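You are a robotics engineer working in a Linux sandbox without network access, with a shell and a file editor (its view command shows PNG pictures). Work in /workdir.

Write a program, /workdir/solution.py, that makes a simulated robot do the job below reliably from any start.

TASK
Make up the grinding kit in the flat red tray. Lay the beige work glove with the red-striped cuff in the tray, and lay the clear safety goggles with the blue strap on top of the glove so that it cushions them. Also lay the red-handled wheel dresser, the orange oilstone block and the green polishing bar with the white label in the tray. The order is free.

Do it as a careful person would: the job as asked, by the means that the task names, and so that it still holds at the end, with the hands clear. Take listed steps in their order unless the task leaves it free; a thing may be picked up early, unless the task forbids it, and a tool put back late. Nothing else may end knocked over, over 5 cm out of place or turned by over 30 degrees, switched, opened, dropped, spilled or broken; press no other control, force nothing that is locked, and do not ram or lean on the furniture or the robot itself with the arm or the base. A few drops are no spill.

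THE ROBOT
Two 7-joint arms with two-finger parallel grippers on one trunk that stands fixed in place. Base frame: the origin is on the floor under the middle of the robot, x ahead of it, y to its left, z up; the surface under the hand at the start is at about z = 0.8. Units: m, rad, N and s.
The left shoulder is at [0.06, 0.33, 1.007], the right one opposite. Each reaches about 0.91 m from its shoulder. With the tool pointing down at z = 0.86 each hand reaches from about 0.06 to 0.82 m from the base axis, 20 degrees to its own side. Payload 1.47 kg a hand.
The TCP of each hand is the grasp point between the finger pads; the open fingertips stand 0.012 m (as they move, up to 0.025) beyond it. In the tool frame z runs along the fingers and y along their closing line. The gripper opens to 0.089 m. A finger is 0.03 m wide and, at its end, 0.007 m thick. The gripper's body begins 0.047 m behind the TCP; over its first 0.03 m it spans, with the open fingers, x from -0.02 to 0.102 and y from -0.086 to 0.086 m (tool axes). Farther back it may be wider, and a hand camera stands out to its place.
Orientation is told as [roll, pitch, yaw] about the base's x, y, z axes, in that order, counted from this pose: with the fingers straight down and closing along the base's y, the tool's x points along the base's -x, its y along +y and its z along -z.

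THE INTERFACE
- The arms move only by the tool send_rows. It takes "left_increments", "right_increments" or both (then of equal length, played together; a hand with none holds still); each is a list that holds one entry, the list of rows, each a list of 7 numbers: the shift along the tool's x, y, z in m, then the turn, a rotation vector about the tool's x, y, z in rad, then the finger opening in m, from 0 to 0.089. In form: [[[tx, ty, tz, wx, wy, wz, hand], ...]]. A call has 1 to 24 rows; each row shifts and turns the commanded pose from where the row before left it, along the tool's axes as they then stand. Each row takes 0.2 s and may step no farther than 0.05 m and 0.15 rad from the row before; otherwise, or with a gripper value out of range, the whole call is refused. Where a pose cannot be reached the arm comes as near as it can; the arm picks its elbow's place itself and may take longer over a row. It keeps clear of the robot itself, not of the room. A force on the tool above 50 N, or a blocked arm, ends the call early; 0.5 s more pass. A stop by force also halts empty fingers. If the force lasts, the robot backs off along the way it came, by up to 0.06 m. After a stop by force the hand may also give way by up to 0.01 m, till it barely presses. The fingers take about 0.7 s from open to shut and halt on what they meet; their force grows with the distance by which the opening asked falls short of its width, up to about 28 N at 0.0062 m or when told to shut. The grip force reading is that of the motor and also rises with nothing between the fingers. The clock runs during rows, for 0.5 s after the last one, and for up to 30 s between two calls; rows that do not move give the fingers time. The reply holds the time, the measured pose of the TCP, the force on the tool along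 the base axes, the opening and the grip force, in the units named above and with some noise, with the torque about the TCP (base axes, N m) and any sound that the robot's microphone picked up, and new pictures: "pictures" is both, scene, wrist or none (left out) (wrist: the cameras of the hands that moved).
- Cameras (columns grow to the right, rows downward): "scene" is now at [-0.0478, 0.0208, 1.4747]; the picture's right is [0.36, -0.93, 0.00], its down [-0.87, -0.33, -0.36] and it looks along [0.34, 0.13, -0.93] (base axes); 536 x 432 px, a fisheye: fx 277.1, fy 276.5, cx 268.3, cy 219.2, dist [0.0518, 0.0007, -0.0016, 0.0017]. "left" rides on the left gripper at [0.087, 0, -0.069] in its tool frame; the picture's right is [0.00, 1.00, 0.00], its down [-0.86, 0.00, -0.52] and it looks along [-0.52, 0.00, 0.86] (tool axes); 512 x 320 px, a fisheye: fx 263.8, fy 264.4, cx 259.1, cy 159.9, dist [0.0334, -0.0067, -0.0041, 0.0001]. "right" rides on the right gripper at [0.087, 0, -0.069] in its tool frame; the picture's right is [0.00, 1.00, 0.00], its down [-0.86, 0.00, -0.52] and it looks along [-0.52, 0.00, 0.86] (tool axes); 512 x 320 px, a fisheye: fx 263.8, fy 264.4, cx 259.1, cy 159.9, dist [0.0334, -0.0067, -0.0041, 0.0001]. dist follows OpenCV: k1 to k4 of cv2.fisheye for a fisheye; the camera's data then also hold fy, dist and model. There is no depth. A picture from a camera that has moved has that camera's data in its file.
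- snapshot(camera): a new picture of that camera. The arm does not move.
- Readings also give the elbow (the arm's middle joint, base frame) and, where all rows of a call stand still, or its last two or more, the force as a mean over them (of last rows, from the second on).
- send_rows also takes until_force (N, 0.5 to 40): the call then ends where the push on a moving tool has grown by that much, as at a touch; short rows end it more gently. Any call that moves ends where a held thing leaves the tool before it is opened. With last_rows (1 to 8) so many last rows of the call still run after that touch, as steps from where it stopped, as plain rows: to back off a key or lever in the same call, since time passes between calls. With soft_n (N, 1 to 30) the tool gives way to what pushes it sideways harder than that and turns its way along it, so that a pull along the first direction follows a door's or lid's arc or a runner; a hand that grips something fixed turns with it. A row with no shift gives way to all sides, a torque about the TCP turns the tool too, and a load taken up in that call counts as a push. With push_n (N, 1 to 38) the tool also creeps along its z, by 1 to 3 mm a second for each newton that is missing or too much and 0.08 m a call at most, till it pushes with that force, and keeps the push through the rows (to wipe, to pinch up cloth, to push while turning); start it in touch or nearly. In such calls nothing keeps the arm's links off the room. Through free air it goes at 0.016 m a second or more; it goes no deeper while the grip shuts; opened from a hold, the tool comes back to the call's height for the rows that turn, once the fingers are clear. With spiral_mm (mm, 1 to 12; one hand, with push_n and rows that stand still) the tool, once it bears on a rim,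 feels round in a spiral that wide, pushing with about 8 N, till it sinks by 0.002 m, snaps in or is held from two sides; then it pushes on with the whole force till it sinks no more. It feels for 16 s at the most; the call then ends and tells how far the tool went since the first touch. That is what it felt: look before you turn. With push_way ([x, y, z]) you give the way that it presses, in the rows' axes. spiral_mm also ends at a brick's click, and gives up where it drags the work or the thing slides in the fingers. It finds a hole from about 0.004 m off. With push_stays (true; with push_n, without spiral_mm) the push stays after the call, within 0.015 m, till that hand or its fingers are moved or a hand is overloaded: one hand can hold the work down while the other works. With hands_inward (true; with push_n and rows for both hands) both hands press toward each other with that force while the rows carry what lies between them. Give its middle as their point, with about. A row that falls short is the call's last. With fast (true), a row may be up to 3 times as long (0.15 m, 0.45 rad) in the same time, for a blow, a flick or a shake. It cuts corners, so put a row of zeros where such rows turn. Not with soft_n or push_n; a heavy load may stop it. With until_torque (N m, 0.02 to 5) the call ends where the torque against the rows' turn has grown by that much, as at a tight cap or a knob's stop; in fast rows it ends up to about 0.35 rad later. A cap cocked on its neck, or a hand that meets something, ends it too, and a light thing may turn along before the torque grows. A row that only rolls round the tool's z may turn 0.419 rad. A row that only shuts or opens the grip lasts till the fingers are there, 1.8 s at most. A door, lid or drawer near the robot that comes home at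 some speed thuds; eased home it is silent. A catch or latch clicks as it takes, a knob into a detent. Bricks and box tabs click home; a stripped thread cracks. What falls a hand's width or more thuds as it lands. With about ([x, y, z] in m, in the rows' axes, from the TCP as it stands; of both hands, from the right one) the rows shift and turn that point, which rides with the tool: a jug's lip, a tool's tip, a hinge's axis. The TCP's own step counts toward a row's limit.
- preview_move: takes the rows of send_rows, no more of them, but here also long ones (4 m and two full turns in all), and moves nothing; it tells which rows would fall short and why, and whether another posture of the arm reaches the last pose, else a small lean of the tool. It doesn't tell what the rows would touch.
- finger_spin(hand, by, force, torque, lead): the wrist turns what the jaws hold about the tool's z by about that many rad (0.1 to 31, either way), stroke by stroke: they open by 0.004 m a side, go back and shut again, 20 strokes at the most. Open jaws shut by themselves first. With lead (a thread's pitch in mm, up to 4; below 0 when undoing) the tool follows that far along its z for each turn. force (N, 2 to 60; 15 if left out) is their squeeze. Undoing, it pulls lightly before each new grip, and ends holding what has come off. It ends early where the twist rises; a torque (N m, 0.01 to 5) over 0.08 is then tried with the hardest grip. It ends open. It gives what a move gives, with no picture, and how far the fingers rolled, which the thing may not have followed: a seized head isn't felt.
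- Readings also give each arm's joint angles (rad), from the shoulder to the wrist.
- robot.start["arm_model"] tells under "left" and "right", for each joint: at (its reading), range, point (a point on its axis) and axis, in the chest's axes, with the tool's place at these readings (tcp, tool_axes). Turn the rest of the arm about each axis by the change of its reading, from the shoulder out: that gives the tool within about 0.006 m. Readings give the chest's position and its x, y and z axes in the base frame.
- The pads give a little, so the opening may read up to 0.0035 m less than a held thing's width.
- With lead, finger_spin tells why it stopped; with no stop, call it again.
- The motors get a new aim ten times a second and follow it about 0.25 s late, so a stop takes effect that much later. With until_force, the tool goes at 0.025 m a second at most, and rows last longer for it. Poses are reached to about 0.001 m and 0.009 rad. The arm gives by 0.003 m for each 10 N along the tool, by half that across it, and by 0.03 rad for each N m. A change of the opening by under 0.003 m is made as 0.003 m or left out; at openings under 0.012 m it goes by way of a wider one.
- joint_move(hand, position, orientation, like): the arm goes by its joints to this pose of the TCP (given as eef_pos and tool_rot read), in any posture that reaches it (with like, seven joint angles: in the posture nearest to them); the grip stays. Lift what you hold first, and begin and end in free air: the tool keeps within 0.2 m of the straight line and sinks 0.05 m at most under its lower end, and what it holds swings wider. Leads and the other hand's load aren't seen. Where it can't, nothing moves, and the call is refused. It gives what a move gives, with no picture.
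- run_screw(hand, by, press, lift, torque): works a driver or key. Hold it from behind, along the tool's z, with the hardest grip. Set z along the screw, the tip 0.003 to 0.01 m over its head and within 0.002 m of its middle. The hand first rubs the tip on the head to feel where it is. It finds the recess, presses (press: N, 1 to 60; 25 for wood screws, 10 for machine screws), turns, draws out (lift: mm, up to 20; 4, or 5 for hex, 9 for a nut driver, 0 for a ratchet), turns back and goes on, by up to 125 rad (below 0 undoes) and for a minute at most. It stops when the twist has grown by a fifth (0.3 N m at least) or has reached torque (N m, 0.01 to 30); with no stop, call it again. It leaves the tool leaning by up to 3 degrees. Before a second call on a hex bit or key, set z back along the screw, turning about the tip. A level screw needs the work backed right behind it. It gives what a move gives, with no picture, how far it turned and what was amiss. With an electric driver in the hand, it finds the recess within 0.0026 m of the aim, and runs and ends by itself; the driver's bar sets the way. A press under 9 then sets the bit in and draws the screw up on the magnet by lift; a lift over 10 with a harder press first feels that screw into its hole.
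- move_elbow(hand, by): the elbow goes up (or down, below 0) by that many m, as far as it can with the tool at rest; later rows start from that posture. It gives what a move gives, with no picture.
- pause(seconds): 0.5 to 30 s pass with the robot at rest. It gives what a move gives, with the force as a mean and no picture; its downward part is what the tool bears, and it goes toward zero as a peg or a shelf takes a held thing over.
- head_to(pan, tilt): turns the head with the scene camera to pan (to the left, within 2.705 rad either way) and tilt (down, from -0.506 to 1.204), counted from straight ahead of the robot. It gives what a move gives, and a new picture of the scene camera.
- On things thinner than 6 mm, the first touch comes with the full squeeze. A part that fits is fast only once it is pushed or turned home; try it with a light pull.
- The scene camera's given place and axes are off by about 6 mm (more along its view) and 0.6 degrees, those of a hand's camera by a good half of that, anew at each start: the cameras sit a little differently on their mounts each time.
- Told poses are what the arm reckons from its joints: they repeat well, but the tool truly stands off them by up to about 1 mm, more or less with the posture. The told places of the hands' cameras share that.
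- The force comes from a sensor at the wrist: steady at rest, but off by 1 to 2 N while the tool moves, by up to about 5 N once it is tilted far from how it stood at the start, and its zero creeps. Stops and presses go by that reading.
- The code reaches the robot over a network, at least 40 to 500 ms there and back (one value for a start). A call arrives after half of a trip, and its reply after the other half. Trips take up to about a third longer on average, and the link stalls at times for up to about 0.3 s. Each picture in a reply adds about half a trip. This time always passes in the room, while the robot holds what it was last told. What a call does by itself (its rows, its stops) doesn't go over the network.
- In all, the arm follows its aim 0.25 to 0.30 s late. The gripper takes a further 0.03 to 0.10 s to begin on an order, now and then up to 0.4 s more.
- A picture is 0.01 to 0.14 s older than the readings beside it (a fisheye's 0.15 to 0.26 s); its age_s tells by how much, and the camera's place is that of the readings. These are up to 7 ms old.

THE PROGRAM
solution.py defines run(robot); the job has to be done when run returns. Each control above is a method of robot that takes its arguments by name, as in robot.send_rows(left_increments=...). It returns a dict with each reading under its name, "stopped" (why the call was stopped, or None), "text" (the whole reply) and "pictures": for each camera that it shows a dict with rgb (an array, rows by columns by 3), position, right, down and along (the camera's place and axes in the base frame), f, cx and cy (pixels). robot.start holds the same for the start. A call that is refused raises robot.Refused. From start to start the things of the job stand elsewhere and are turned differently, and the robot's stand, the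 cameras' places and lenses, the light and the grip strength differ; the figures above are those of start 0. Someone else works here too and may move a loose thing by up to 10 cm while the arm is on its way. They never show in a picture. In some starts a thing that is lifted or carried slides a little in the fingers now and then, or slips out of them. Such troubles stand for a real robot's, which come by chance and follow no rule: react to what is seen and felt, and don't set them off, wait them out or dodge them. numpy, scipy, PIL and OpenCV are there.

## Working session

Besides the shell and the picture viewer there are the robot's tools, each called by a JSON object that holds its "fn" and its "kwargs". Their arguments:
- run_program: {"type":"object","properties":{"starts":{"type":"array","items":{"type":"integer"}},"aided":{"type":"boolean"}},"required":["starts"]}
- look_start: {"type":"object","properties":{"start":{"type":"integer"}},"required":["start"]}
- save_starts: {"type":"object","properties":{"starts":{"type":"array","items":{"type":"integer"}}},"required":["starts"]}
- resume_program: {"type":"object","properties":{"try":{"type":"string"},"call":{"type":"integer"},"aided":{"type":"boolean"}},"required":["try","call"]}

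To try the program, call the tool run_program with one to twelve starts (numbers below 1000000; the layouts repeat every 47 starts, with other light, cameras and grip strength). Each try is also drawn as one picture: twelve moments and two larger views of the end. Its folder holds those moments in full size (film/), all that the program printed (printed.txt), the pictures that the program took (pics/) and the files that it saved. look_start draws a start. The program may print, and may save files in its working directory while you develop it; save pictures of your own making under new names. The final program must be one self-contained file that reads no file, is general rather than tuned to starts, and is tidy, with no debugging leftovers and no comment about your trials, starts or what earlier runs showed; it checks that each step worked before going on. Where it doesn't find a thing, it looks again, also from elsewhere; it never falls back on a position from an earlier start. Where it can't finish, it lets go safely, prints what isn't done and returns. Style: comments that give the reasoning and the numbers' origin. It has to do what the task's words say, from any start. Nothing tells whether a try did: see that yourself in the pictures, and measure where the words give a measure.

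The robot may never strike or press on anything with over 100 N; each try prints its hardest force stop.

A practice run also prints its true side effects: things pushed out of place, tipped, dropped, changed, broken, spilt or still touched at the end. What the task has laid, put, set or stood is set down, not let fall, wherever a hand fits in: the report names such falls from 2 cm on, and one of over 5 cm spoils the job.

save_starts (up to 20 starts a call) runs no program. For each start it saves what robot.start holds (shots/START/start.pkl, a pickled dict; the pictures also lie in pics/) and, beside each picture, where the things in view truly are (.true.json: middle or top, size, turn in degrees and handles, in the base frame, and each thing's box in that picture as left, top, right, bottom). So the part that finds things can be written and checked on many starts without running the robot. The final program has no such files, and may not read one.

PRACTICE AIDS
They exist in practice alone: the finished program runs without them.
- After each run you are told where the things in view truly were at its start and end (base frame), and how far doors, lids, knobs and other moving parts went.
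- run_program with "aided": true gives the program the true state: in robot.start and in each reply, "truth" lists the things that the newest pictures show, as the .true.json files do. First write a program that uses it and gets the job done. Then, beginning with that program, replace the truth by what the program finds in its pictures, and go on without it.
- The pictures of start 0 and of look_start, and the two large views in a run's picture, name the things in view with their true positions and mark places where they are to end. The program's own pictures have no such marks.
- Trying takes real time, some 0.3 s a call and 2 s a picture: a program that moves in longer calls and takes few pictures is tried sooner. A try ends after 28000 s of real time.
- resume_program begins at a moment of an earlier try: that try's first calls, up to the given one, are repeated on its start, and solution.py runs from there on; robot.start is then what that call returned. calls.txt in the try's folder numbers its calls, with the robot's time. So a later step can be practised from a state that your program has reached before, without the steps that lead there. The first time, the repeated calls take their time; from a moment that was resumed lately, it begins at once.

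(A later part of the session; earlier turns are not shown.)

View /workdir/dev/v/a.png

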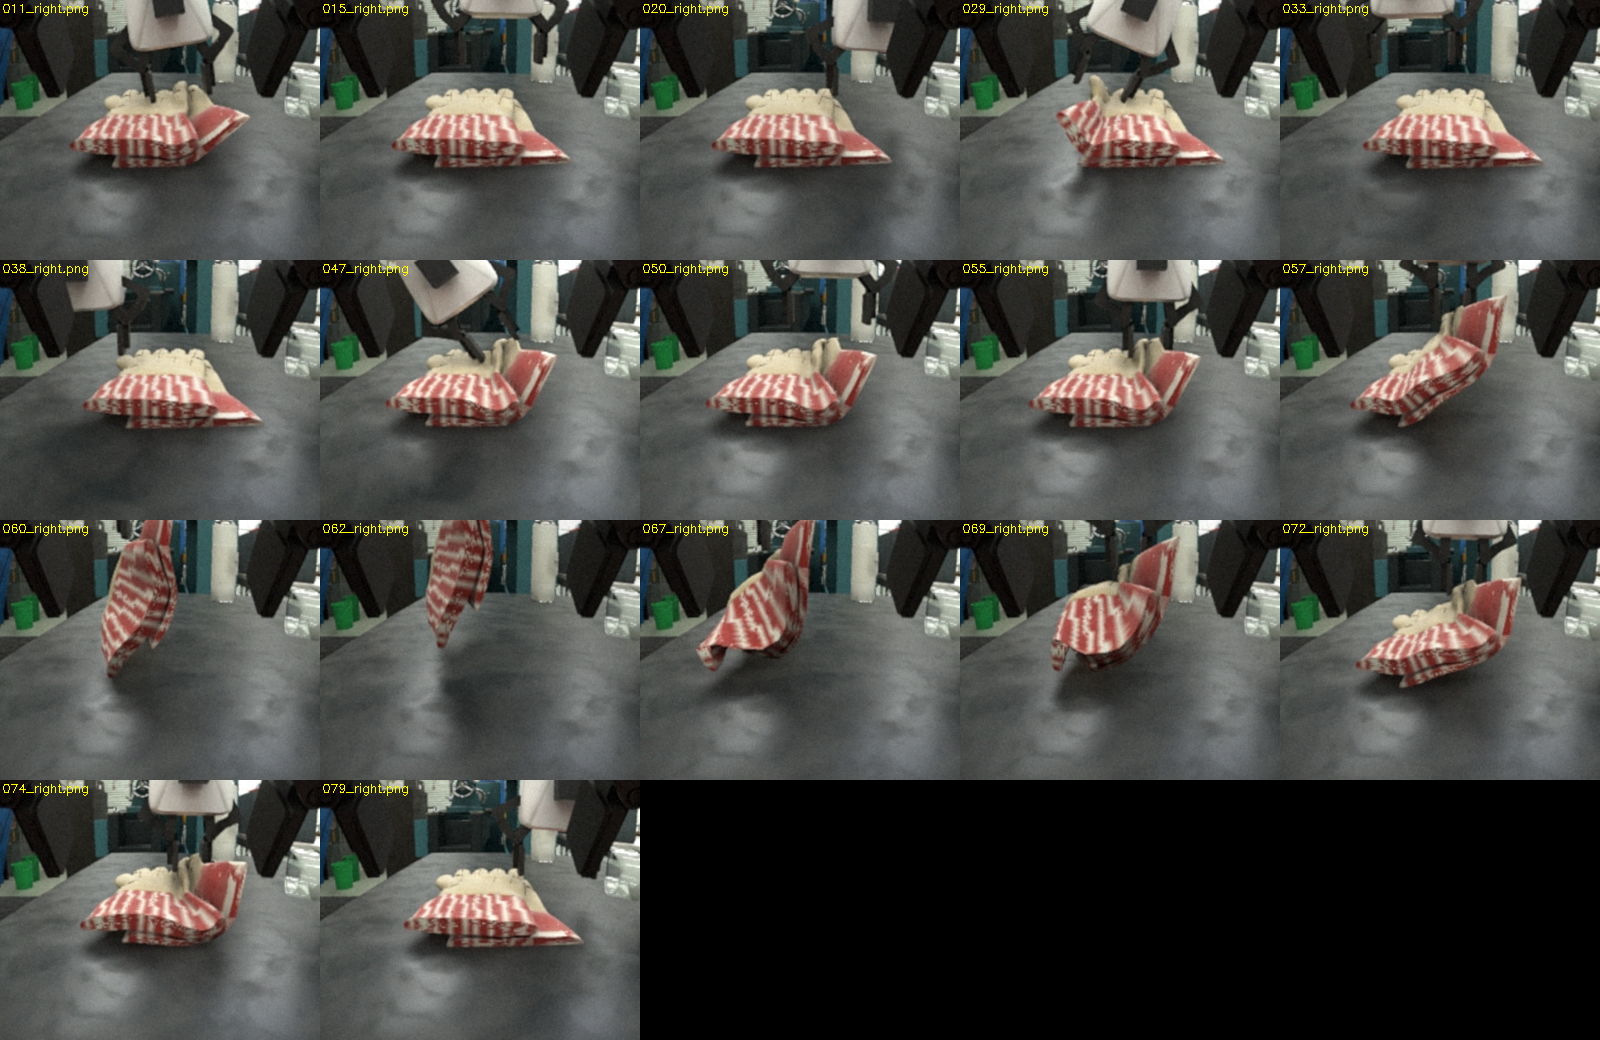

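```bash
cd /workdir; ls; ls dev runs; cat dev/base.py
```

```text
dev
pics
runs
shots
solution.py
start0
dev:
base.py
cam.py
e1.py
e2.py
e3.py
e4.py
e5.py
e6.py
e7.py
last.sh
list.py
mont.py
v
xsec.py

runs:
002_start3
003_start9
004_start3
005_start7
006_start7
007_start16
008_start10
import numpy as np, cv2, pickle, time
from scipy.spatial.transform import Rotation as Rot
np.set_printoptions(precision=4,suppress=True,linewidth=160)
DOWN=np.diag([-1.,1.,-1.])
def from_rpy(r): return Rot.from_euler('xyz',r).as_matrix()@DOWN
def to_rpy(R): return Rot.from_matrix(R@DOWN).as_euler('xyz')
def Rz(a): return Rot.from_rotvec([0,0,a]).as_matrix()
def Rv(v): return Rot.from_rotvec(v).as_matrix()
class B:
    def __init__(s,robot):
        s.r=robot; s.s=robot.start; s.w={h:robot.start[h+'_width'] for h in('left','right')}; s.n=0
        s.truth={t['name']:t for t in robot.start.get('truth',[])} if isinstance(robot.start.get('truth'),list) else {}
    def up(s,o):
        s.s={**s.s,**o}
        for t in (o.get('truth') or []): s.truth[t['name']]=t
        return o
    def pose(s,h): return np.array(s.s[h+'_eef_pos']),from_rpy(s.s[h+'_tool_rot'])
    def show(s,h,tag=''):
        o=s.s
        print(tag,'t',o['clock'],'p',o[h+'_eef_pos'],'r',o[h+'_tool_rot'],'F',o[h+'_force'],'T',o[h+'_wrist_torque'],'w',o[h+'_width'],'g',o[h+'_grasp_force'],'q',o[h+'_joint angles'],'STOP' ,o['stopped'])
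    def go(s,h,p=None,R=None,w=None,step=0.04,turn=0.14,**kw):
        p0,R0=s.pose(h)
        p=p0 if p is None else np.array(p,float); R=R0 if R is None else R
        if w is not None: s.w[h]=w
        rv=Rot.from_matrix(R0.T@R).as_rotvec()
        n=int(max(1,np.ceil(np.linalg.norm(p-p0)/step),np.ceil(np.linalg.norm(rv)/turn)))
        rows=[[*map(float,(R0@Rv(rv*k/n)).T@(p-p0)/n),*map(float,rv/n),float(min(s.w[h],0.089))] for k in range(n)]
        for i in range(0,n,24):
            o=s.up(s.r.send_rows(**{h+'_increments':[rows[i:i+24]]},**kw))
            if o['stopped']: break
        return o
    def grip(s,h,w,n=1,**kw):
        s.w[h]=w
        return s.up(s.r.send_rows(**{h+'_increments':[[[0,0,0,0,0,0,w]]*n]},**kw))
    def jm(s,h,p,R,like=None):
        kw={} if like is None else {'like':list(map(float,like))}
        return s.up(s.r.joint_move(hand=h,position=list(map(float,p)),orientation=list(map(float,to_rpy(R))),**kw))
    def snap(s,c,tag=''):
        o=s.up(s.r.snapshot(camera=c)); s.n+=1
        pickle.dump(o,open(f'snap_{s.n:03d}_{c}_{tag}.pkl','wb'))
        return o
def rows_between(p0,R0,p1,R1,n,w):
    rv=Rot.from_matrix(R0.T@R1).as_rotvec()
    return [[*map(float,(R0@Rv(rv*k/n)).T@(np.array(p1)-p0)/n),*map(float,rv/n),float(w)] for k in range(n)]
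def go2(b,pl,Rl,pr,Rr,n,**kw):
    a=rows_between(*b.pose('left'),pl,Rl,n,b.w['left']); c=rows_between(*b.pose('right'),pr,Rr,n,b.w['right'])
    return b.up(b.r.send_rows(left_increments=[a],right_increments=[c],**kw))
def tr(b,n='work gloves'):
    t=b.truth[n]; print('   TRUTH',n,t['centre'],t['yaw'],t['tilt'],t['foot_top_z'])
Z=np.array([0,0,1.])
def ext(w): return np.sqrt(0.055**2-(w/2-0.009)**2)-0.0293
def gframe(b):
    g=b.truth['work gloves']; c=np.array(g['centre'])*[1,1,0]; yaw=np.radians(g['yaw'])
    return c,yaw,np.array([np.cos(yaw),np.sin(yaw),0]),np.array([-np.sin(yaw),np.cos(yaw),0])
def close_rows(w0,w1,n,side=0.0):
    ws=np.linspace(w0,w1,n+1)
    return [[0,float(side*(ws[k]-ws[k+1])/2),float(ext(ws[k])-ext(ws[k+1])),0,0,0,float(ws[k+1])] for k in range(n)]
def path_rows(poses):
    rows=[]
    for (p0,R0,_),(p1,R1,w) in zip(poses[:-1],poses[1:]):
        rows.append([*map(float,R0.T@(p1-p0)),*map(float,Rot.from_matrix(R0.T@R1).as_rotvec()),float(np.clip(w,0,0.089))])
    return rows
def edge_pose(P,out,xdir,w,t):
    # inner fingertip at P, outer finger lower by tilt t
    d=out*np.cos(t)-Z*np.sin(t); z=-out*np.sin(t)-Z*np.cos(t)
    R=np.stack([xdir,np.cross(z,xdir),z],1)
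    return P+d*w/2-z*ext(w),R,w
def tips_pose(I,O,xdir):
    d=O-I; w=np.linalg.norm(d); d=d/w
    z=np.cross(xdir,d); z=z if z[2]<0 else -z
    return (I+O)/2-z*ext(w),np.stack([xdir,np.cross(z,xdir),z],1),w
```

```bash
cd /workdir; cat dev/e7.py; cat dev/cam.py; cat dev/list.py; cat dev/mont.py; cat dev/last.sh
```

```text
def run(robot):
    b=B(robot); h='left'
    c,yaw,ax,ay=gframe(b)
    RV=lambda ax:np.stack([ax,np.cross(-Z,ax),-Z],1)
    b.jm(h,c+Z,RV(ax),like=[0,-0.2,0,2,0,1.3,1.5]); b.show(h,'jm')
    Rr=Rv(np.cross(-Z,ax)*0.65)@RV(-ax)
    b.jm('right',c-0.22*ax+0.90*Z,Rr,like=[1,0.5,0,1.6,0,1,2.5]); b.show('right','jm')
    def flap(side,phi_end,f=8):
        c,yaw,ax,ay=gframe(b); out=side*ay; edge=0.077 if side>0 else 0.071
        c=c+0.8*Z
        O=c+(edge+0.008)*out+0.006*Z; I=O+0.02*Z-np.sqrt(0.088**2-0.02**2)*out
        p,R,w=tips_pose(I,O,ax)
        b.go(h,p+0.035*Z,R,w=w); b.grip(h,w,2)
        b.go(h,p-0.006*Z,R,step=0.004,until_force=3); b.show(h,'touch')
        poses=[tips_pose(I,O,ax)]*4+[tips_pose(I,O-s*out,ax) for s in (0.004,0.008,0.012,0.012)]
        b.up(robot.send_rows(left_increments=[path_rows(poses)],push_n=f)); b.show(h,'squeeze'); tr(b)
        O=O-0.012*out; H=O-(edge-0.027)*out+0.007*Z
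        r=np.linalg.norm(O-H); p0=-np.arcsin(0.007/r)
        n=int((phi_end-p0)/0.1)
        poses=[tips_pose(I,H+(r-0.004*k/n)*(np.cos(a)*out+np.sin(a)*Z),ax) for k,a in enumerate(np.linspace(p0,phi_end,n+1))]
        b.up(robot.send_rows(left_increments=[path_rows(poses)],push_n=f)); b.show(h,'rolled'); b.snap('right'); tr(b)
        b.w[h]=poses[-1][2]
        p,R=b.pose(h)
        b.go(h,p+0.012*(np.cos(phi_end)*out+np.sin(phi_end)*Z),R,step=0.004); b.show(h,'off')
        b.go(h,H+0.075*Z+0.005*out,RV(ax),w=0.089,step=0.01); b.show(h,'up'); b.snap('right'); b.snap(h); tr(b)
        return H,out,ax
    def flatten(H,out,ax):
        b.go(h,H+0.015*out+0.042*Z,RV(ax),w=0.089,step=0.01)
        b.go(h,H+0.07*out+0.035*Z,RV(ax),step=0.01); b.show(h,'flat'); b.snap('right'); tr(b)
        b.go(h,H+0.07*out+0.07*Z,RV(ax))
    for side,phi in ((-1,0.6),(1,0.9),(-1,1.35)):
        print('=====',side,phi)
        H,out,ax=flap(side,phi)
        if phi<1.3: flatten(H,out,ax)
    R=RV(ax)
    b.go(h,H+0.042*Z+0.005*out,R,step=0.006,until_force=4); b.show(h,'straddle')
    b.grip(h,0.0); b.show(h,'grip'); b.snap('right'); tr(b)
    p,R=b.pose(h)
    for dz,do in ((0.05,-0.02),(0.10,-0.06),(0.13,-0.06)):
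        b.go(h,p+dz*Z+do*out,R,step=0.01); b.show(h,'lift'); b.snap('right'); tr(b)
    b.up(robot.pause(seconds=1)); b.show(h,'pause'); b.snap(h); b.snap('scene')
    for dz,do in ((0.085,-0.06),(0.06,-0.025),(0.03,-0.005),(0.002,0.0)):
        b.go(h,p+dz*Z+do*out,R,step=0.008); b.show(h,'lower'); b.snap('right'); tr(b)
    b.grip(h,0.089,2); b.show(h,'open'); tr(b)
    flatten(H,out,ax); b.snap(h); tr(b)
import numpy as np, cv2, json, pickle
def project(c,P):
    d=np.asarray(P,float)-np.asarray(c['position'])
    x=d@np.asarray(c['right']);y=d@np.asarray(c['down']);z=d@np.asarray(c['along'])
    r=np.hypot(x,y)+1e-12;t=np.arctan2(r,z);k=c['dist'];t2=t*t
    td=t*(1+t2*(k[0]+t2*(k[1]+t2*(k[2]+t2*k[3]))))
    u=c['f']*td*x/r+c['cx'];v=c['fy']*td*y/r+c['cy']
    u=np.where(t<1.4,u,-1e4)
    return np.stack([u,v],-1)
def load(path):
    c=json.load(open(path[:-4]+'.json')); c['rgb']=cv2.imread(path)[:,:,::-1].copy(); return c
def ortho(c,centre,yaw,z,half=(0.16,0.12),res=0.0004):
    u=np.arange(-half[0],half[0],res);v=np.arange(half[1],-half[1],-res)
    U,V=np.meshgrid(u,v)
    P=np.stack([centre[0]+U*np.cos(yaw)-V*np.sin(yaw),centre[1]+U*np.sin(yaw)+V*np.cos(yaw),np.full_like(U,z)],-1)
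    uv=project(c,P).astype(np.float32)
    return cv2.remap(c['rgb'],uv[...,0],uv[...,1],cv2.INTER_CUBIC)
def grid(im,half=(0.16,0.12),res=0.0004,step=0.02):
    im=im.copy()
    for x in np.arange(-round(half[0]/step),round(half[0]/step)+1)*step:
        X=int(round((x+half[0])/res)); cv2.line(im,(X,0),(X,im.shape[0]),(0,255,255) if abs(x)>1e-6 else (255,255,0),1); cv2.putText(im,'%d'%round(x*1000),(X+2,12),0,0.35,(255,255,0))
    for y in np.arange(-round(half[1]/step),round(half[1]/step)+1)*step:
        Y=int(round((half[1]-y)/res)); cv2.line(im,(0,Y),(im.shape[1],Y),(0,255,255) if abs(y)>1e-6 else (255,255,0),1); cv2.putText(im,'%d'%round(y*1000),(2,Y-2),0,0.35,(255,255,0))
    return im
def save(p,im): cv2.imwrite(p,im[:,:,::-1])
import json,pickle,glob,sys
for s in sorted(int(p.split('/')[1]) for p in glob.glob('shots/*')):
    d=pickle.load(open(f'shots/{s}/start.pkl','rb'))
    th={}
    for c in ('scene','left','right'):
        for t in json.load(open(f'shots/{s}/pics/000_{c}.true.json'))['things']:
            th.setdefault(t['name'],t)
    print('---',s,d['left_eef_pos'],d['right_eef_pos'],d['head pan, tilt'],d['chest position'], d['pictures']['scene']['position'])
    for n in sorted(th):
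        t=th[n]
        print('   %-28s'%n,t.get('centre',t.get('top')),t['size'],t['yaw'],t.get('tilt'),t.get('foot_top_z'))
import sys,cv2,numpy as np
def mont(files,out,cols,scale=1.0):
    ims=[cv2.imread(f) for f in files]
    ims=[cv2.resize(i,None,fx=scale,fy=scale,interpolation=cv2.INTER_CUBIC) for i in ims]
    h=max(i.shape[0] for i in ims);w=max(i.shape[1] for i in ims)
    rows=(len(ims)+cols-1)//cols
    M=np.zeros((rows*h,cols*w,3),np.uint8)
    for k,i in enumerate(ims):
        cv2.putText(i,files[k][-28:],(2,12),0,0.4,(0,255,255),1)
        M[k//cols*h:k//cols*h+i.shape[0],k%cols*w:k%cols*w+i.shape[1]]=i
    cv2.imwrite(out,M)
if __name__=='__main__':
    mont(sys.argv[4:],sys.argv[1],int(sys.argv[2]),float(sys.argv[3]))
d=$(ls -d runs/* | tail -1); date; echo $d; sed 's/ q \[[^]]*\]//; s/ T \[[^]]*\]//; s/STOP None//; s/(left hand)//' $d/printed.txt | cut -c1-190
```

```bash
cd /workdir; python3 dev/list.py | cut -c1-150 | head -200
```

```text
--- 0 [0.4579, 0.4384, 1.0573] [0.3907, -0.0267, 1.0466] [0.367, 1.201] [-0.0001, 0.0001, 1.0071] [-0.0478  0.0208  1.4747]
   oilstone                     [0.736, -0.239, 0.81] [0.12, 0.04, 0.02] 0.0 0 [0.8, 0.82]
   polishing bar                [0.616, 0.376, 0.815] [0.12, 0.035, 0.03] -163.0 0 [0.8, 0.83]
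   red tray                     [0.49, 0.048, 0.812] [0.42, 0.3, 0.025] 150.0 0 [0.8, 0.825]
   safety goggles               [0.667, 0.585, 0.837] [0.164, 0.159, 0.076] -85.0 1 [0.799, 0.876]
   spindle oil aerosol can      [0.6, 0.83, 0.92] [0.062, 0.062, 0.24] 60.0 0 [0.8, 1.04]
   tray                         [0.49, 0.048, 0.802] [0.408, 0.288] 150.0 None None
   wheel dresser                [0.37, -0.283, 0.812] [0.15, 0.036, 0.023] -146.0 0 [0.8, 0.823]
   work gloves                  [0.363, 0.539, 0.813] [0.27, 0.161, 0.026] -88.0 0 [0.8, 0.826]
--- 1 [0.3876, 0.2527, 1.0742] [0.3718, -0.1222, 1.0881] [0.257, 1.201] [-0.0, -0.0001, 1.0069] [-0.0459  0.0147  1.4747]
   oilstone                     [0.772, -0.309, 0.81] [0.12, 0.04, 0.02] 173.0 0 [0.8, 0.82]
   polishing bar                [0.685, 0.196, 0.815] [0.12, 0.035, 0.03] -26.0 0 [0.8, 0.83]
   red tray                     [0.676, -0.052, 0.812] [0.42, 0.3, 0.025] 10.0 0 [0.8, 0.825]
   safety goggles               [0.768, 0.412, 0.837] [0.164, 0.159, 0.076] 74.0 1 [0.799, 0.876]
   tray                         [0.676, -0.052, 0.802] [0.408, 0.288] 10.0 None None
   wheel dresser                [0.532, -0.34, 0.812] [0.15, 0.036, 0.023] 11.0 0 [0.8, 0.823]
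   work gloves                  [0.457, 0.437, 0.813] [0.27, 0.161, 0.026] 53.0 0 [0.8, 0.826]
--- 2 [0.4731, 0.2477, 1.0155] [0.3627, -0.1487, 1.1023] [0.264, 0.665] [0.0001, -0.0, 1.007] [-0.0142  0.0236  1.5156]
   oilstone                     [0.842, -0.445, 0.81] [0.12, 0.04, 0.02] 103.0 0 [0.8, 0.82]
   polishing bar                [0.725, 0.148, 0.815] [0.12, 0.035, 0.03] 84.0 0 [0.8, 0.83]
   red tray                     [0.623, -0.16, 0.812] [0.42, 0.3, 0.025] -90.0 0 [0.8, 0.825]
   safety goggles               [0.797, 0.354, 0.837] [0.164, 0.159, 0.076] -8.0 1 [0.799, 0.876]
   tray                         [0.623, -0.16, 0.802] [0.408, 0.288] -90.0 None None
   wheel dresser                [0.425, -0.455, 0.812] [0.15, 0.036, 0.023] 175.0 0 [0.8, 0.823]
   work gloves                  [0.503, 0.3, 0.813] [0.27, 0.161, 0.026] 50.0 0 [0.8, 0.826]
--- 3 [0.3928, 0.2442, 1.0717] [0.3637, -0.1455, 1.0898] [0.339, 0.852] [-0.0, -0.0001, 1.0071] [-0.0247  0.0272  1.4993]
   oilstone                     [0.814, -0.398, 0.81] [0.12, 0.04, 0.02] 107.0 0 [0.8, 0.82]
   polishing bar                [0.721, 0.214, 0.815] [0.12, 0.035, 0.03] 168.0 0 [0.8, 0.83]
   red tray                     [0.568, -0.107, 0.812] [0.42, 0.3, 0.025] -1.0 0 [0.8, 0.825]
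   safety goggles               [0.477, 0.438, 0.837] [0.164, 0.159, 0.076] 23.0 1 [0.799, 0.876]
   tray                         [0.568, -0.107, 0.802] [0.408, 0.288] -1.0 None None
   wheel dresser                [0.362, -0.338, 0.812] [0.15, 0.036, 0.023] -168.0 0 [0.8, 0.823]
   work gloves                  [0.417, 0.233, 0.813] [0.27, 0.161, 0.026] 174.0 0 [0.8, 0.826]
--- 4 [0.43, 0.1709, 1.0366] [0.4356, -0.1558, 1.0249] [-0.319, 0.99] [-0.0002, 0.0, 1.0071] [-0.0322 -0.023   1.4886]
   oilstone                     [0.841, -0.443, 0.81] [0.12, 0.04, 0.02] -103.0 0 [0.8, 0.82]
   polishing bar                [0.766, 0.297, 0.815] [0.12, 0.035, 0.03] -61.0 0 [0.8, 0.83]
   red tray                     [0.541, -0.133, 0.812] [0.42, 0.3, 0.025] -76.0 0 [0.8, 0.825]
   safety goggles               [0.771, 0.514, 0.837] [0.164, 0.159, 0.076] 81.0 1 [0.799, 0.876]
   tray                         [0.541, -0.133, 0.802] [0.408, 0.288] -76.0 None None
   wheel dresser                [0.434, -0.471, 0.812] [0.15, 0.036, 0.023] -4.0 0 [0.8, 0.823]
   work gloves                  [0.46, 0.264, 0.813] [0.27, 0.161, 0.026] 18.0 0 [0.8, 0.826]
--- 5 [0.3444, 0.1869, 1.118] [0.3814, -0.0877, 1.0752] [0.466, 0.766] [0.0001, -0.0001, 1.0071] [-0.0248  0.0388  1.5066]
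   oilstone                     [0.758, -0.37, 0.81] [0.12, 0.04, 0.02] 90.0 0 [0.8, 0.82]
   polishing bar                [0.764, 0.196, 0.815] [0.12, 0.035, 0.03] 115.0 0 [0.8, 0.83]
   red tray                     [0.688, -0.1, 0.812] [0.42, 0.3, 0.025] -88.0 0 [0.8, 0.825]
   safety goggles               [0.814, 0.489, 0.837] [0.164, 0.159, 0.076] -146.0 1 [0.799, 0.876]
   tray                         [0.688, -0.1, 0.802] [0.408, 0.288] -88.0 None None
   wheel dresser                [0.634, -0.362, 0.812] [0.15, 0.036, 0.023] 13.0 0 [0.8, 0.823]
   work gloves                  [0.463, 0.413, 0.813] [0.27, 0.161, 0.026] -74.0 0 [0.8, 0.826]
--- 6 [0.4067, 0.221, 1.0712] [0.3795, -0.0974, 1.118] [-0.061, 0.679] [-0.0, 0.0, 1.0069] [-0.0119 -0.0055  1.5142]
   oilstone                     [0.83, -0.21, 0.81] [0.12, 0.04, 0.02] -109.0 0 [0.8, 0.82]
   polishing bar                [0.812, 0.076, 0.815] [0.12, 0.035, 0.03] 117.0 0 [0.8, 0.83]
   red tray                     [0.516, -0.146, 0.812] [0.42, 0.3, 0.025] 2.0 0 [0.8, 0.825]
   safety goggles               [0.803, 0.307, 0.837] [0.164, 0.159, 0.076] 50.0 1 [0.799, 0.876]
   tray                         [0.516, -0.146, 0.802] [0.408, 0.288] 2.0 None None
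   wheel dresser                [0.568, -0.406, 0.812] [0.15, 0.036, 0.023] 148.0 0 [0.8, 0.823]
   work gloves                  [0.43, 0.329, 0.813] [0.27, 0.161, 0.026] 76.0 0 [0.8, 0.826]
--- 7 [0.3523, 0.1711, 1.0947] [0.4184, -0.1979, 1.0184] [0.264, 1.082] [0.0001, -0.0001, 1.0071] [-0.0372  0.0175  1.4821]
   oilstone                     [0.805, -0.403, 0.81] [0.12, 0.04, 0.02] -117.0 0 [0.8, 0.82]
   polishing bar                [0.878, 0.152, 0.815] [0.12, 0.035, 0.03] -132.0 0 [0.8, 0.83]
   red tray                     [0.622, -0.083, 0.812] [0.42, 0.3, 0.025] -176.0 0 [0.8, 0.825]
   safety goggles               [0.711, 0.463, 0.837] [0.164, 0.159, 0.076] -42.0 1 [0.799, 0.876]
   tray                         [0.622, -0.083, 0.802] [0.408, 0.288] -176.0 None None
   wheel dresser                [0.644, -0.412, 0.812] [0.15, 0.036, 0.023] 27.0 0 [0.8, 0.823]
   work gloves                  [0.513, 0.222, 0.813] [0.27, 0.161, 0.026] -16.0 0 [0.8, 0.826]
--- 8 [0.4291, 0.1743, 1.0777] [0.3713, -0.1254, 1.1017] [0.086, 1.169] [-0.0, -0.0002, 1.0069] [-0.0418  0.0052  1.4765]
   oilstone                     [0.823, -0.297, 0.81] [0.12, 0.04, 0.02] -100.0 0 [0.8, 0.82]
   polishing bar                [0.771, 0.048, 0.815] [0.12, 0.035, 0.03] -104.0 0 [0.8, 0.83]
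   red tray                     [0.562, -0.214, 0.812] [0.42, 0.3, 0.025] 89.0 0 [0.8, 0.825]
   safety goggles               [0.679, 0.436, 0.837] [0.164, 0.159, 0.076] 81.0 1 [0.799, 0.876]
   tray                         [0.562, -0.214, 0.802] [0.408, 0.288] 89.0 None None
   wheel dresser                [0.325, -0.349, 0.812] [0.15, 0.036, 0.023] 99.0 0 [0.8, 0.823]
   work gloves                  [0.475, 0.135, 0.813] [0.27, 0.161, 0.026] 156.0 0 [0.8, 0.826]
--- 9 [0.5007, 0.3147, 1.0247] [0.4837, -0.1125, 1.0461] [0.112, 0.848] [0.0001, -0.0001, 1.0069] [-0.0204  0.0091  1.4997]
   oilstone                     [0.766, -0.355, 0.81] [0.12, 0.04, 0.02] -47.0 0 [0.8, 0.82]
   polishing bar                [0.744, 0.265, 0.815] [0.12, 0.035, 0.03] -98.0 0 [0.8, 0.83]
   red tray                     [0.766, -0.077, 0.812] [0.42, 0.3, 0.025] 9.0 0 [0.8, 0.825]
   safety goggles               [0.777, 0.593, 0.837] [0.164, 0.159, 0.076] -179.0 1 [0.799, 0.876]
   tray                         [0.766, -0.077, 0.802] [0.408, 0.288] 9.0 None None
   wheel dresser                [0.461, -0.331, 0.812] [0.15, 0.036, 0.023] 157.0 0 [0.8, 0.823]
   work gloves                  [0.531, 0.381, 0.813] [0.27, 0.161, 0.026] 3.0 0 [0.8, 0.826]
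--- 10 [0.4819, 0.3096, 1.0213] [0.384, -0.0762, 1.0784] [0.494, 0.895] [-0.0, -0.0001, 1.0069] [-0.0321  0.0377  1.4958]
   oilstone                     [0.81, -0.323, 0.81] [0.12, 0.04, 0.02] 170.0 0 [0.8, 0.82]
   polishing bar                [0.715, 0.236, 0.815] [0.12, 0.035, 0.03] -110.0 0 [0.8, 0.83]
   red tray                     [0.612, -0.069, 0.812] [0.42, 0.3, 0.025] 176.0 0 [0.8, 0.825]
   safety goggles               [0.818, 0.453, 0.837] [0.164, 0.159, 0.076] -119.0 1 [0.799, 0.876]
   tray                         [0.612, -0.069, 0.802] [0.408, 0.288] 176.0 None None
   wheel dresser                [0.604, -0.298, 0.812] [0.15, 0.036, 0.023] 170.0 0 [0.8, 0.823]
   work gloves                  [0.539, 0.402, 0.813] [0.27, 0.161, 0.026] 94.0 0 [0.8, 0.826]
--- 11 [0.4143, 0.3369, 1.0769] [0.3853, -0.0701, 1.0612] [0.112, 0.524] [-0.0, 0.0002, 1.0071] [-0.0071  0.0107  1.5287]
   oilstone                     [0.625, -0.337, 0.81] [0.12, 0.04, 0.02] -1.0 0 [0.8, 0.82]
   polishing bar                [0.642, 0.237, 0.815] [0.12, 0.035, 0.03] 41.0 0 [0.8, 0.83]
   red tray                     [0.742, -0.03, 0.812] [0.42, 0.3, 0.025] 179.0 0 [0.8, 0.825]
   safety goggles               [0.672, 0.591, 0.837] [0.164, 0.159, 0.076] 69.0 1 [0.799, 0.876]
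   tray                         [0.742, -0.03, 0.802] [0.408, 0.288] 179.0 None None
   wheel dresser                [0.452, -0.169, 0.812] [0.15, 0.036, 0.023] 113.0 0 [0.8, 0.823]
   work gloves                  [0.436, 0.367, 0.813] [0.27, 0.161, 0.026] -104.0 0 [0.8, 0.826]
--- 12 [0.3413, 0.1922, 1.1137] [0.3793, -0.0965, 1.0705] [0.335, 0.536] [0.0, 0.0001, 1.007] [-0.0122  0.0313  1.5275]
   oilstone                     [0.664, -0.41, 0.81] [0.12, 0.04, 0.02] -43.0 0 [0.8, 0.82]
   polishing bar                [0.817, 0.239, 0.815] [0.12, 0.035, 0.03] -131.0 0 [0.8, 0.83]
   red tray                     [0.621, -0.088, 0.812] [0.42, 0.3, 0.025] 171.0 0 [0.8, 0.825]
   safety goggles               [0.629, 0.574, 0.837] [0.164, 0.159, 0.076] 174.0 1 [0.799, 0.876]
   tray                         [0.621, -0.088, 0.802] [0.408, 0.288] 171.0 None None
   wheel dresser                [0.472, -0.368, 0.812] [0.15, 0.036, 0.023] -7.0 0 [0.8, 0.823]
   work gloves                  [0.525, 0.254, 0.813] [0.27, 0.161, 0.026] -172.0 0 [0.8, 0.826]
--- 13 [0.4065, 0.3272, 1.0509] [0.3859, -0.0678, 1.0869] [-0.007, 1.201] [0.0, 0.0, 1.007] [-4.4000e-02 -4.0000e-04  1.4748e+00]
   oilstone                     [0.788, -0.339, 0.81] [0.12, 0.04, 0.02] 92.0 0 [0.8, 0.82]
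   polishing bar                [0.672, 0.267, 0.815] [0.12, 0.035, 0.03] 103.0 0 [0.8, 0.83]
   red tray                     [0.65, -0.026, 0.812] [0.42, 0.3, 0.025] -88.0 0 [0.8, 0.825]
   safety goggles               [0.742, 0.511, 0.837] [0.164, 0.159, 0.076] 170.0 1 [0.799, 0.876]
   tray                         [0.65, -0.026, 0.802] [0.408, 0.288] -88.0 None None
   wheel dresser                [0.42, -0.14, 0.812] [0.15, 0.036, 0.023] 66.0 0 [0.8, 0.823]
   work gloves                  [0.492, 0.552, 0.813] [0.27, 0.161, 0.026] -113.0 0 [0.8, 0.826]
--- 14 [0.4281, 0.1756, 1.0169] [0.3773, -0.103, 1.0899] [-0.38, 0.754] [0.0001, -0.0001, 1.007] [-0.0213 -0.0323  1.5075]
   oilstone                     [0.849, -0.398, 0.81] [0.12, 0.04, 0.02] -156.0 0 [0.8, 0.82]
   polishing bar                [0.631, 0.277, 0.815] [0.12, 0.035, 0.03] 86.0 0 [0.8, 0.83]
   red tray                     [0.665, -0.109, 0.812] [0.42, 0.3, 0.025] 15.0 0 [0.8, 0.825]
   safety goggles               [0.76, 0.349, 0.837] [0.164, 0.159, 0.076] -179.0 1 [0.799, 0.876]
   tray                         [0.665, -0.109, 0.802] [0.408, 0.288] 15.0 None None
   wheel dresser                [0.488, -0.395, 0.812] [0.15, 0.036, 0.023] -18.0 0 [0.8, 0.823]
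   work gloves                  [0.469, 0.253, 0.813] [0.27, 0.161, 0.026] 90.0 0 [0.8, 0.826]
--- 15 [0.4146, 0.2064, 1.0237] [0.3746, -0.1151, 1.0698] [-0.04, 0.902] [0.0, -0.0, 1.007] [-0.0231 -0.0032  1.4953]
   oilstone                     [0.833, -0.387, 0.81] [0.12, 0.04, 0.02] 28.0 0 [0.8, 0.82]
   polishing bar                [0.801, 0.165, 0.815] [0.12, 0.035, 0.03] 80.0 0 [0.8, 0.83]
   red tray                     [0.547, -0.123, 0.812] [0.42, 0.3, 0.025] 5.0 0 [0.8, 0.825]
   safety goggles               [0.791, 0.447, 0.837] [0.164, 0.159, 0.076] 18.0 1 [0.799, 0.876]
   tray                         [0.547, -0.123, 0.802] [0.408, 0.288] 5.0 None None
   wheel dresser                [0.488, -0.411, 0.812] [0.15, 0.036, 0.023] -20.0 0 [0.8, 0.823]
   work gloves                  [0.55, 0.436, 0.813] [0.27, 0.161, 0.026] -73.0 0 [0.8, 0.826]
--- 16 [0.4491, 0.2884, 1.0145] [0.3876, -0.0608, 1.0711] [-0.229, 0.677] [0.0002, -0.0001, 1.007] [-0.014  -0.0205  1.5145]
   oilstone                     [0.632, -0.263, 0.81] [0.12, 0.04, 0.02] 179.0 0 [0.8, 0.82]
   polishing bar                [0.703, 0.288, 0.815] [0.12, 0.035, 0.03] -27.0 0 [0.8, 0.83]
   red tray                     [0.658, -0.057, 0.812] [0.42, 0.3, 0.025] 174.0 0 [0.8, 0.825]
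   safety goggles               [0.786, 0.561, 0.837] [0.164, 0.159, 0.076] 8.0 1 [0.799, 0.876]
   tray                         [0.658, -0.057, 0.802] [0.408, 0.288] 174.0 None None
   wheel dresser                [0.506, -0.394, 0.812] [0.15, 0.036, 0.023] 4.0 0 [0.8, 0.823]
   work gloves                  [0.431, 0.305, 0.813] [0.27, 0.161, 0.026] 88.0 0 [0.8, 0.826]
--- 17 [0.4801, 0.2979, 1.0302] [0.4497, -0.1095, 1.0102] [0.278, 0.55] [0.0, 0.0, 1.0071] [-0.0108  0.0259  1.5262]
   oilstone                     [0.78, -0.387, 0.81] [0.12, 0.04, 0.02] 118.0 0 [0.8, 0.82]
   polishing bar                [0.844, 0.273, 0.815] [0.12, 0.035, 0.03] -38.0 0 [0.8, 0.83]
   red tray                     [0.56, -0.081, 0.812] [0.42, 0.3, 0.025] 17.0 0 [0.8, 0.825]
   safety goggles               [0.776, 0.507, 0.837] [0.164, 0.159, 0.076] -33.0 1 [0.799, 0.876]
   tray                         [0.56, -0.081, 0.802] [0.408, 0.288] 17.0 None None
   wheel dresser                [0.598, -0.414, 0.812] [0.15, 0.036, 0.023] 174.0 0 [0.8, 0.823]
   work gloves                  [0.491, 0.302, 0.813] [0.27, 0.161, 0.026] 36.0 0 [0.8, 0.826]
--- 18 [0.4807, 0.4476, 1.046] [0.3827, -0.0844, 1.0929] [0.065, 1.187] [0.0001, -0.0, 1.0068] [-0.0431  0.0039  1.4754]
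   oilstone                     [0.669, -0.343, 0.81] [0.12, 0.04, 0.02] 135.0 0 [0.8, 0.82]
   polishing bar                [0.682, 0.454, 0.815] [0.12, 0.035, 0.03] -138.0 0 [0.8, 0.83]
   red tray                     [0.652, -0.008, 0.812] [0.42, 0.3, 0.025] -170.0 0 [0.8, 0.825]
   safety goggles               [0.598, 0.642, 0.837] [0.164, 0.159, 0.076] -106.0 1 [0.799, 0.876]
   spindle oil aerosol can      [0.65, 0.801, 0.92] [0.062, 0.062, 0.24] 60.0 0 [0.8, 1.04]
   tray                         [0.652, -0.008, 0.802] [0.408, 0.288] -170.0 None None
   wheel dresser                [0.436, -0.377, 0.812] [0.15, 0.036, 0.023] 159.0 0 [0.8, 0.823]
   work gloves                  [0.467, 0.35, 0.813] [0.27, 0.161, 0.026] -100.0 0 [0.8, 0.826]
--- 19 [0.4084, 0.2177, 1.0687] [0.3845, -0.0748, 1.0984] [0.304, 1.14] [0.0001, -0.0001, 1.007] [-0.0421  0.0189  1.4784]
   oilstone                     [0.74, -0.412, 0.81] [0.12, 0.04, 0.02] 171.0 0 [0.8, 0.82]
   polishing bar                [0.742, 0.224, 0.815] [0.12, 0.035, 0.03] -41.0 0 [0.8, 0.83]
   red tray                     [0.528, -0.1, 0.812] [0.42, 0.3, 0.025] -88.0 0 [0.8, 0.825]
   safety goggles               [0.714, 0.462, 0.837] [0.164, 0.159, 0.076] 57.0 1 [0.799, 0.876]
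   tray                         [0.528, -0.1, 0.802] [0.408, 0.288] -88.0 None None
   wheel dresser                [0.339, -0.343, 0.812] [0.15, 0.036, 0.023] -91.0 0 [0.8, 0.823]
   work gloves                  [0.421, 0.365, 0.813] [0.27, 0.161, 0.026] 161.0 0 [0.8, 0.826]
```

View /workdir/start0/pics/000_scene.png

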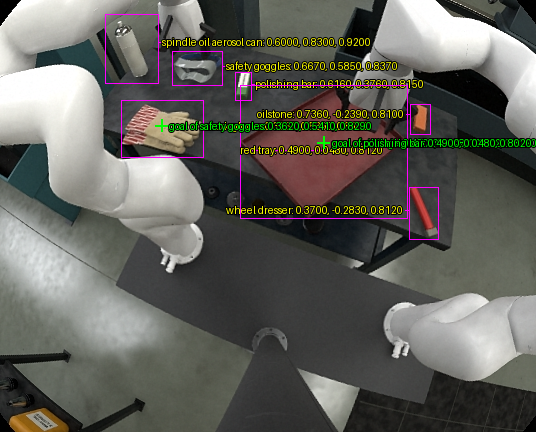

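```bash
cd /workdir; ls -t dev/v | head -50; ls runs/002_start3/pics; cat dev/e1.py
```

```text
a.png
b.png
000_left.json
000_left.png
000_right.json
000_right.png
000_scene.json
000_scene.png
002_left.json
002_left.png
007_left.json
007_left.png
009_left.json
009_left.png
015_left.json
015_left.png
017_left.json
017_left.png
022_left.json
022_left.png
024_left.json
024_left.png
030_left.json
030_left.png
032_left.json
032_left.png
037_left.json
037_left.png
039_left.json
039_left.png
042_left.json
042_left.png
044_left.json
044_left.png
046_left.json
046_left.png
049_left.json
049_left.png
051_left.json
051_left.png
def run(robot):
    b=B(robot); h='left'
    print(robot.start.get('truth'))
    g=b.truth['work gloves']; c=np.array(g['centre']); yaw=np.radians(g['yaw'])
    o=b.go(h,[c[0]-0.02,c[1],1.0],DOWN); b.show(h,'over'); print(o['text'])
    b.snap(h,'glove')
    b.grip(h,0.0); b.show(h,'shut')
    ax=np.array([np.cos(yaw),np.sin(yaw),0]); ay=np.array([-np.sin(yaw),np.cos(yaw),0])
    for u,v in [(0,0),(-0.09,0),(0.09,0),(0.2-0.4,0.0)]:
        p=c+u*ax+v*ay
        b.go(h,[p[0],p[1],0.875],DOWN); b.show(h,f'above {u} {v}')
        o=b.go(h,[p[0],p[1],0.815],DOWN,step=0.004,until_force=3); b.show(h,'touch3'); print(o['text'])
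        b.snap(h,'touch')
        o=b.go(h,[p[0],p[1],0.815],DOWN,step=0.002,until_force=12); b.show(h,'touch15')
        b.snap(h,'touch')
        b.go(h,[p[0],p[1],0.875],DOWN); b.show(h,'up')
    b.go(h,[c[0],c[1],1.0],DOWN,w=0.089)
    g=b.truth['safety goggles']; c=np.array(g['centre'])
    b.go(h,[c[0]-0.05,c[1],0.97],DOWN); b.show(h,'gog'); b.snap(h,'gog')
    for a in (-0.8,-1.6,-2.4,-3.2,-4.0,-4.8):
        R=Rz(a)@DOWN
        b.go(h,c*[1,1,0]+[0,0,0.96]+0.03*R[:,0],R); b.show(h,'gog'); b.snap(h,'gog')
```

```bash
cd /workdir; python3 dev/mont.py dev/v/a.png 3 1.0 runs/002_start3/pics/0{37,39,42,44,46,49}_left.png
```

```text
(no output)
```

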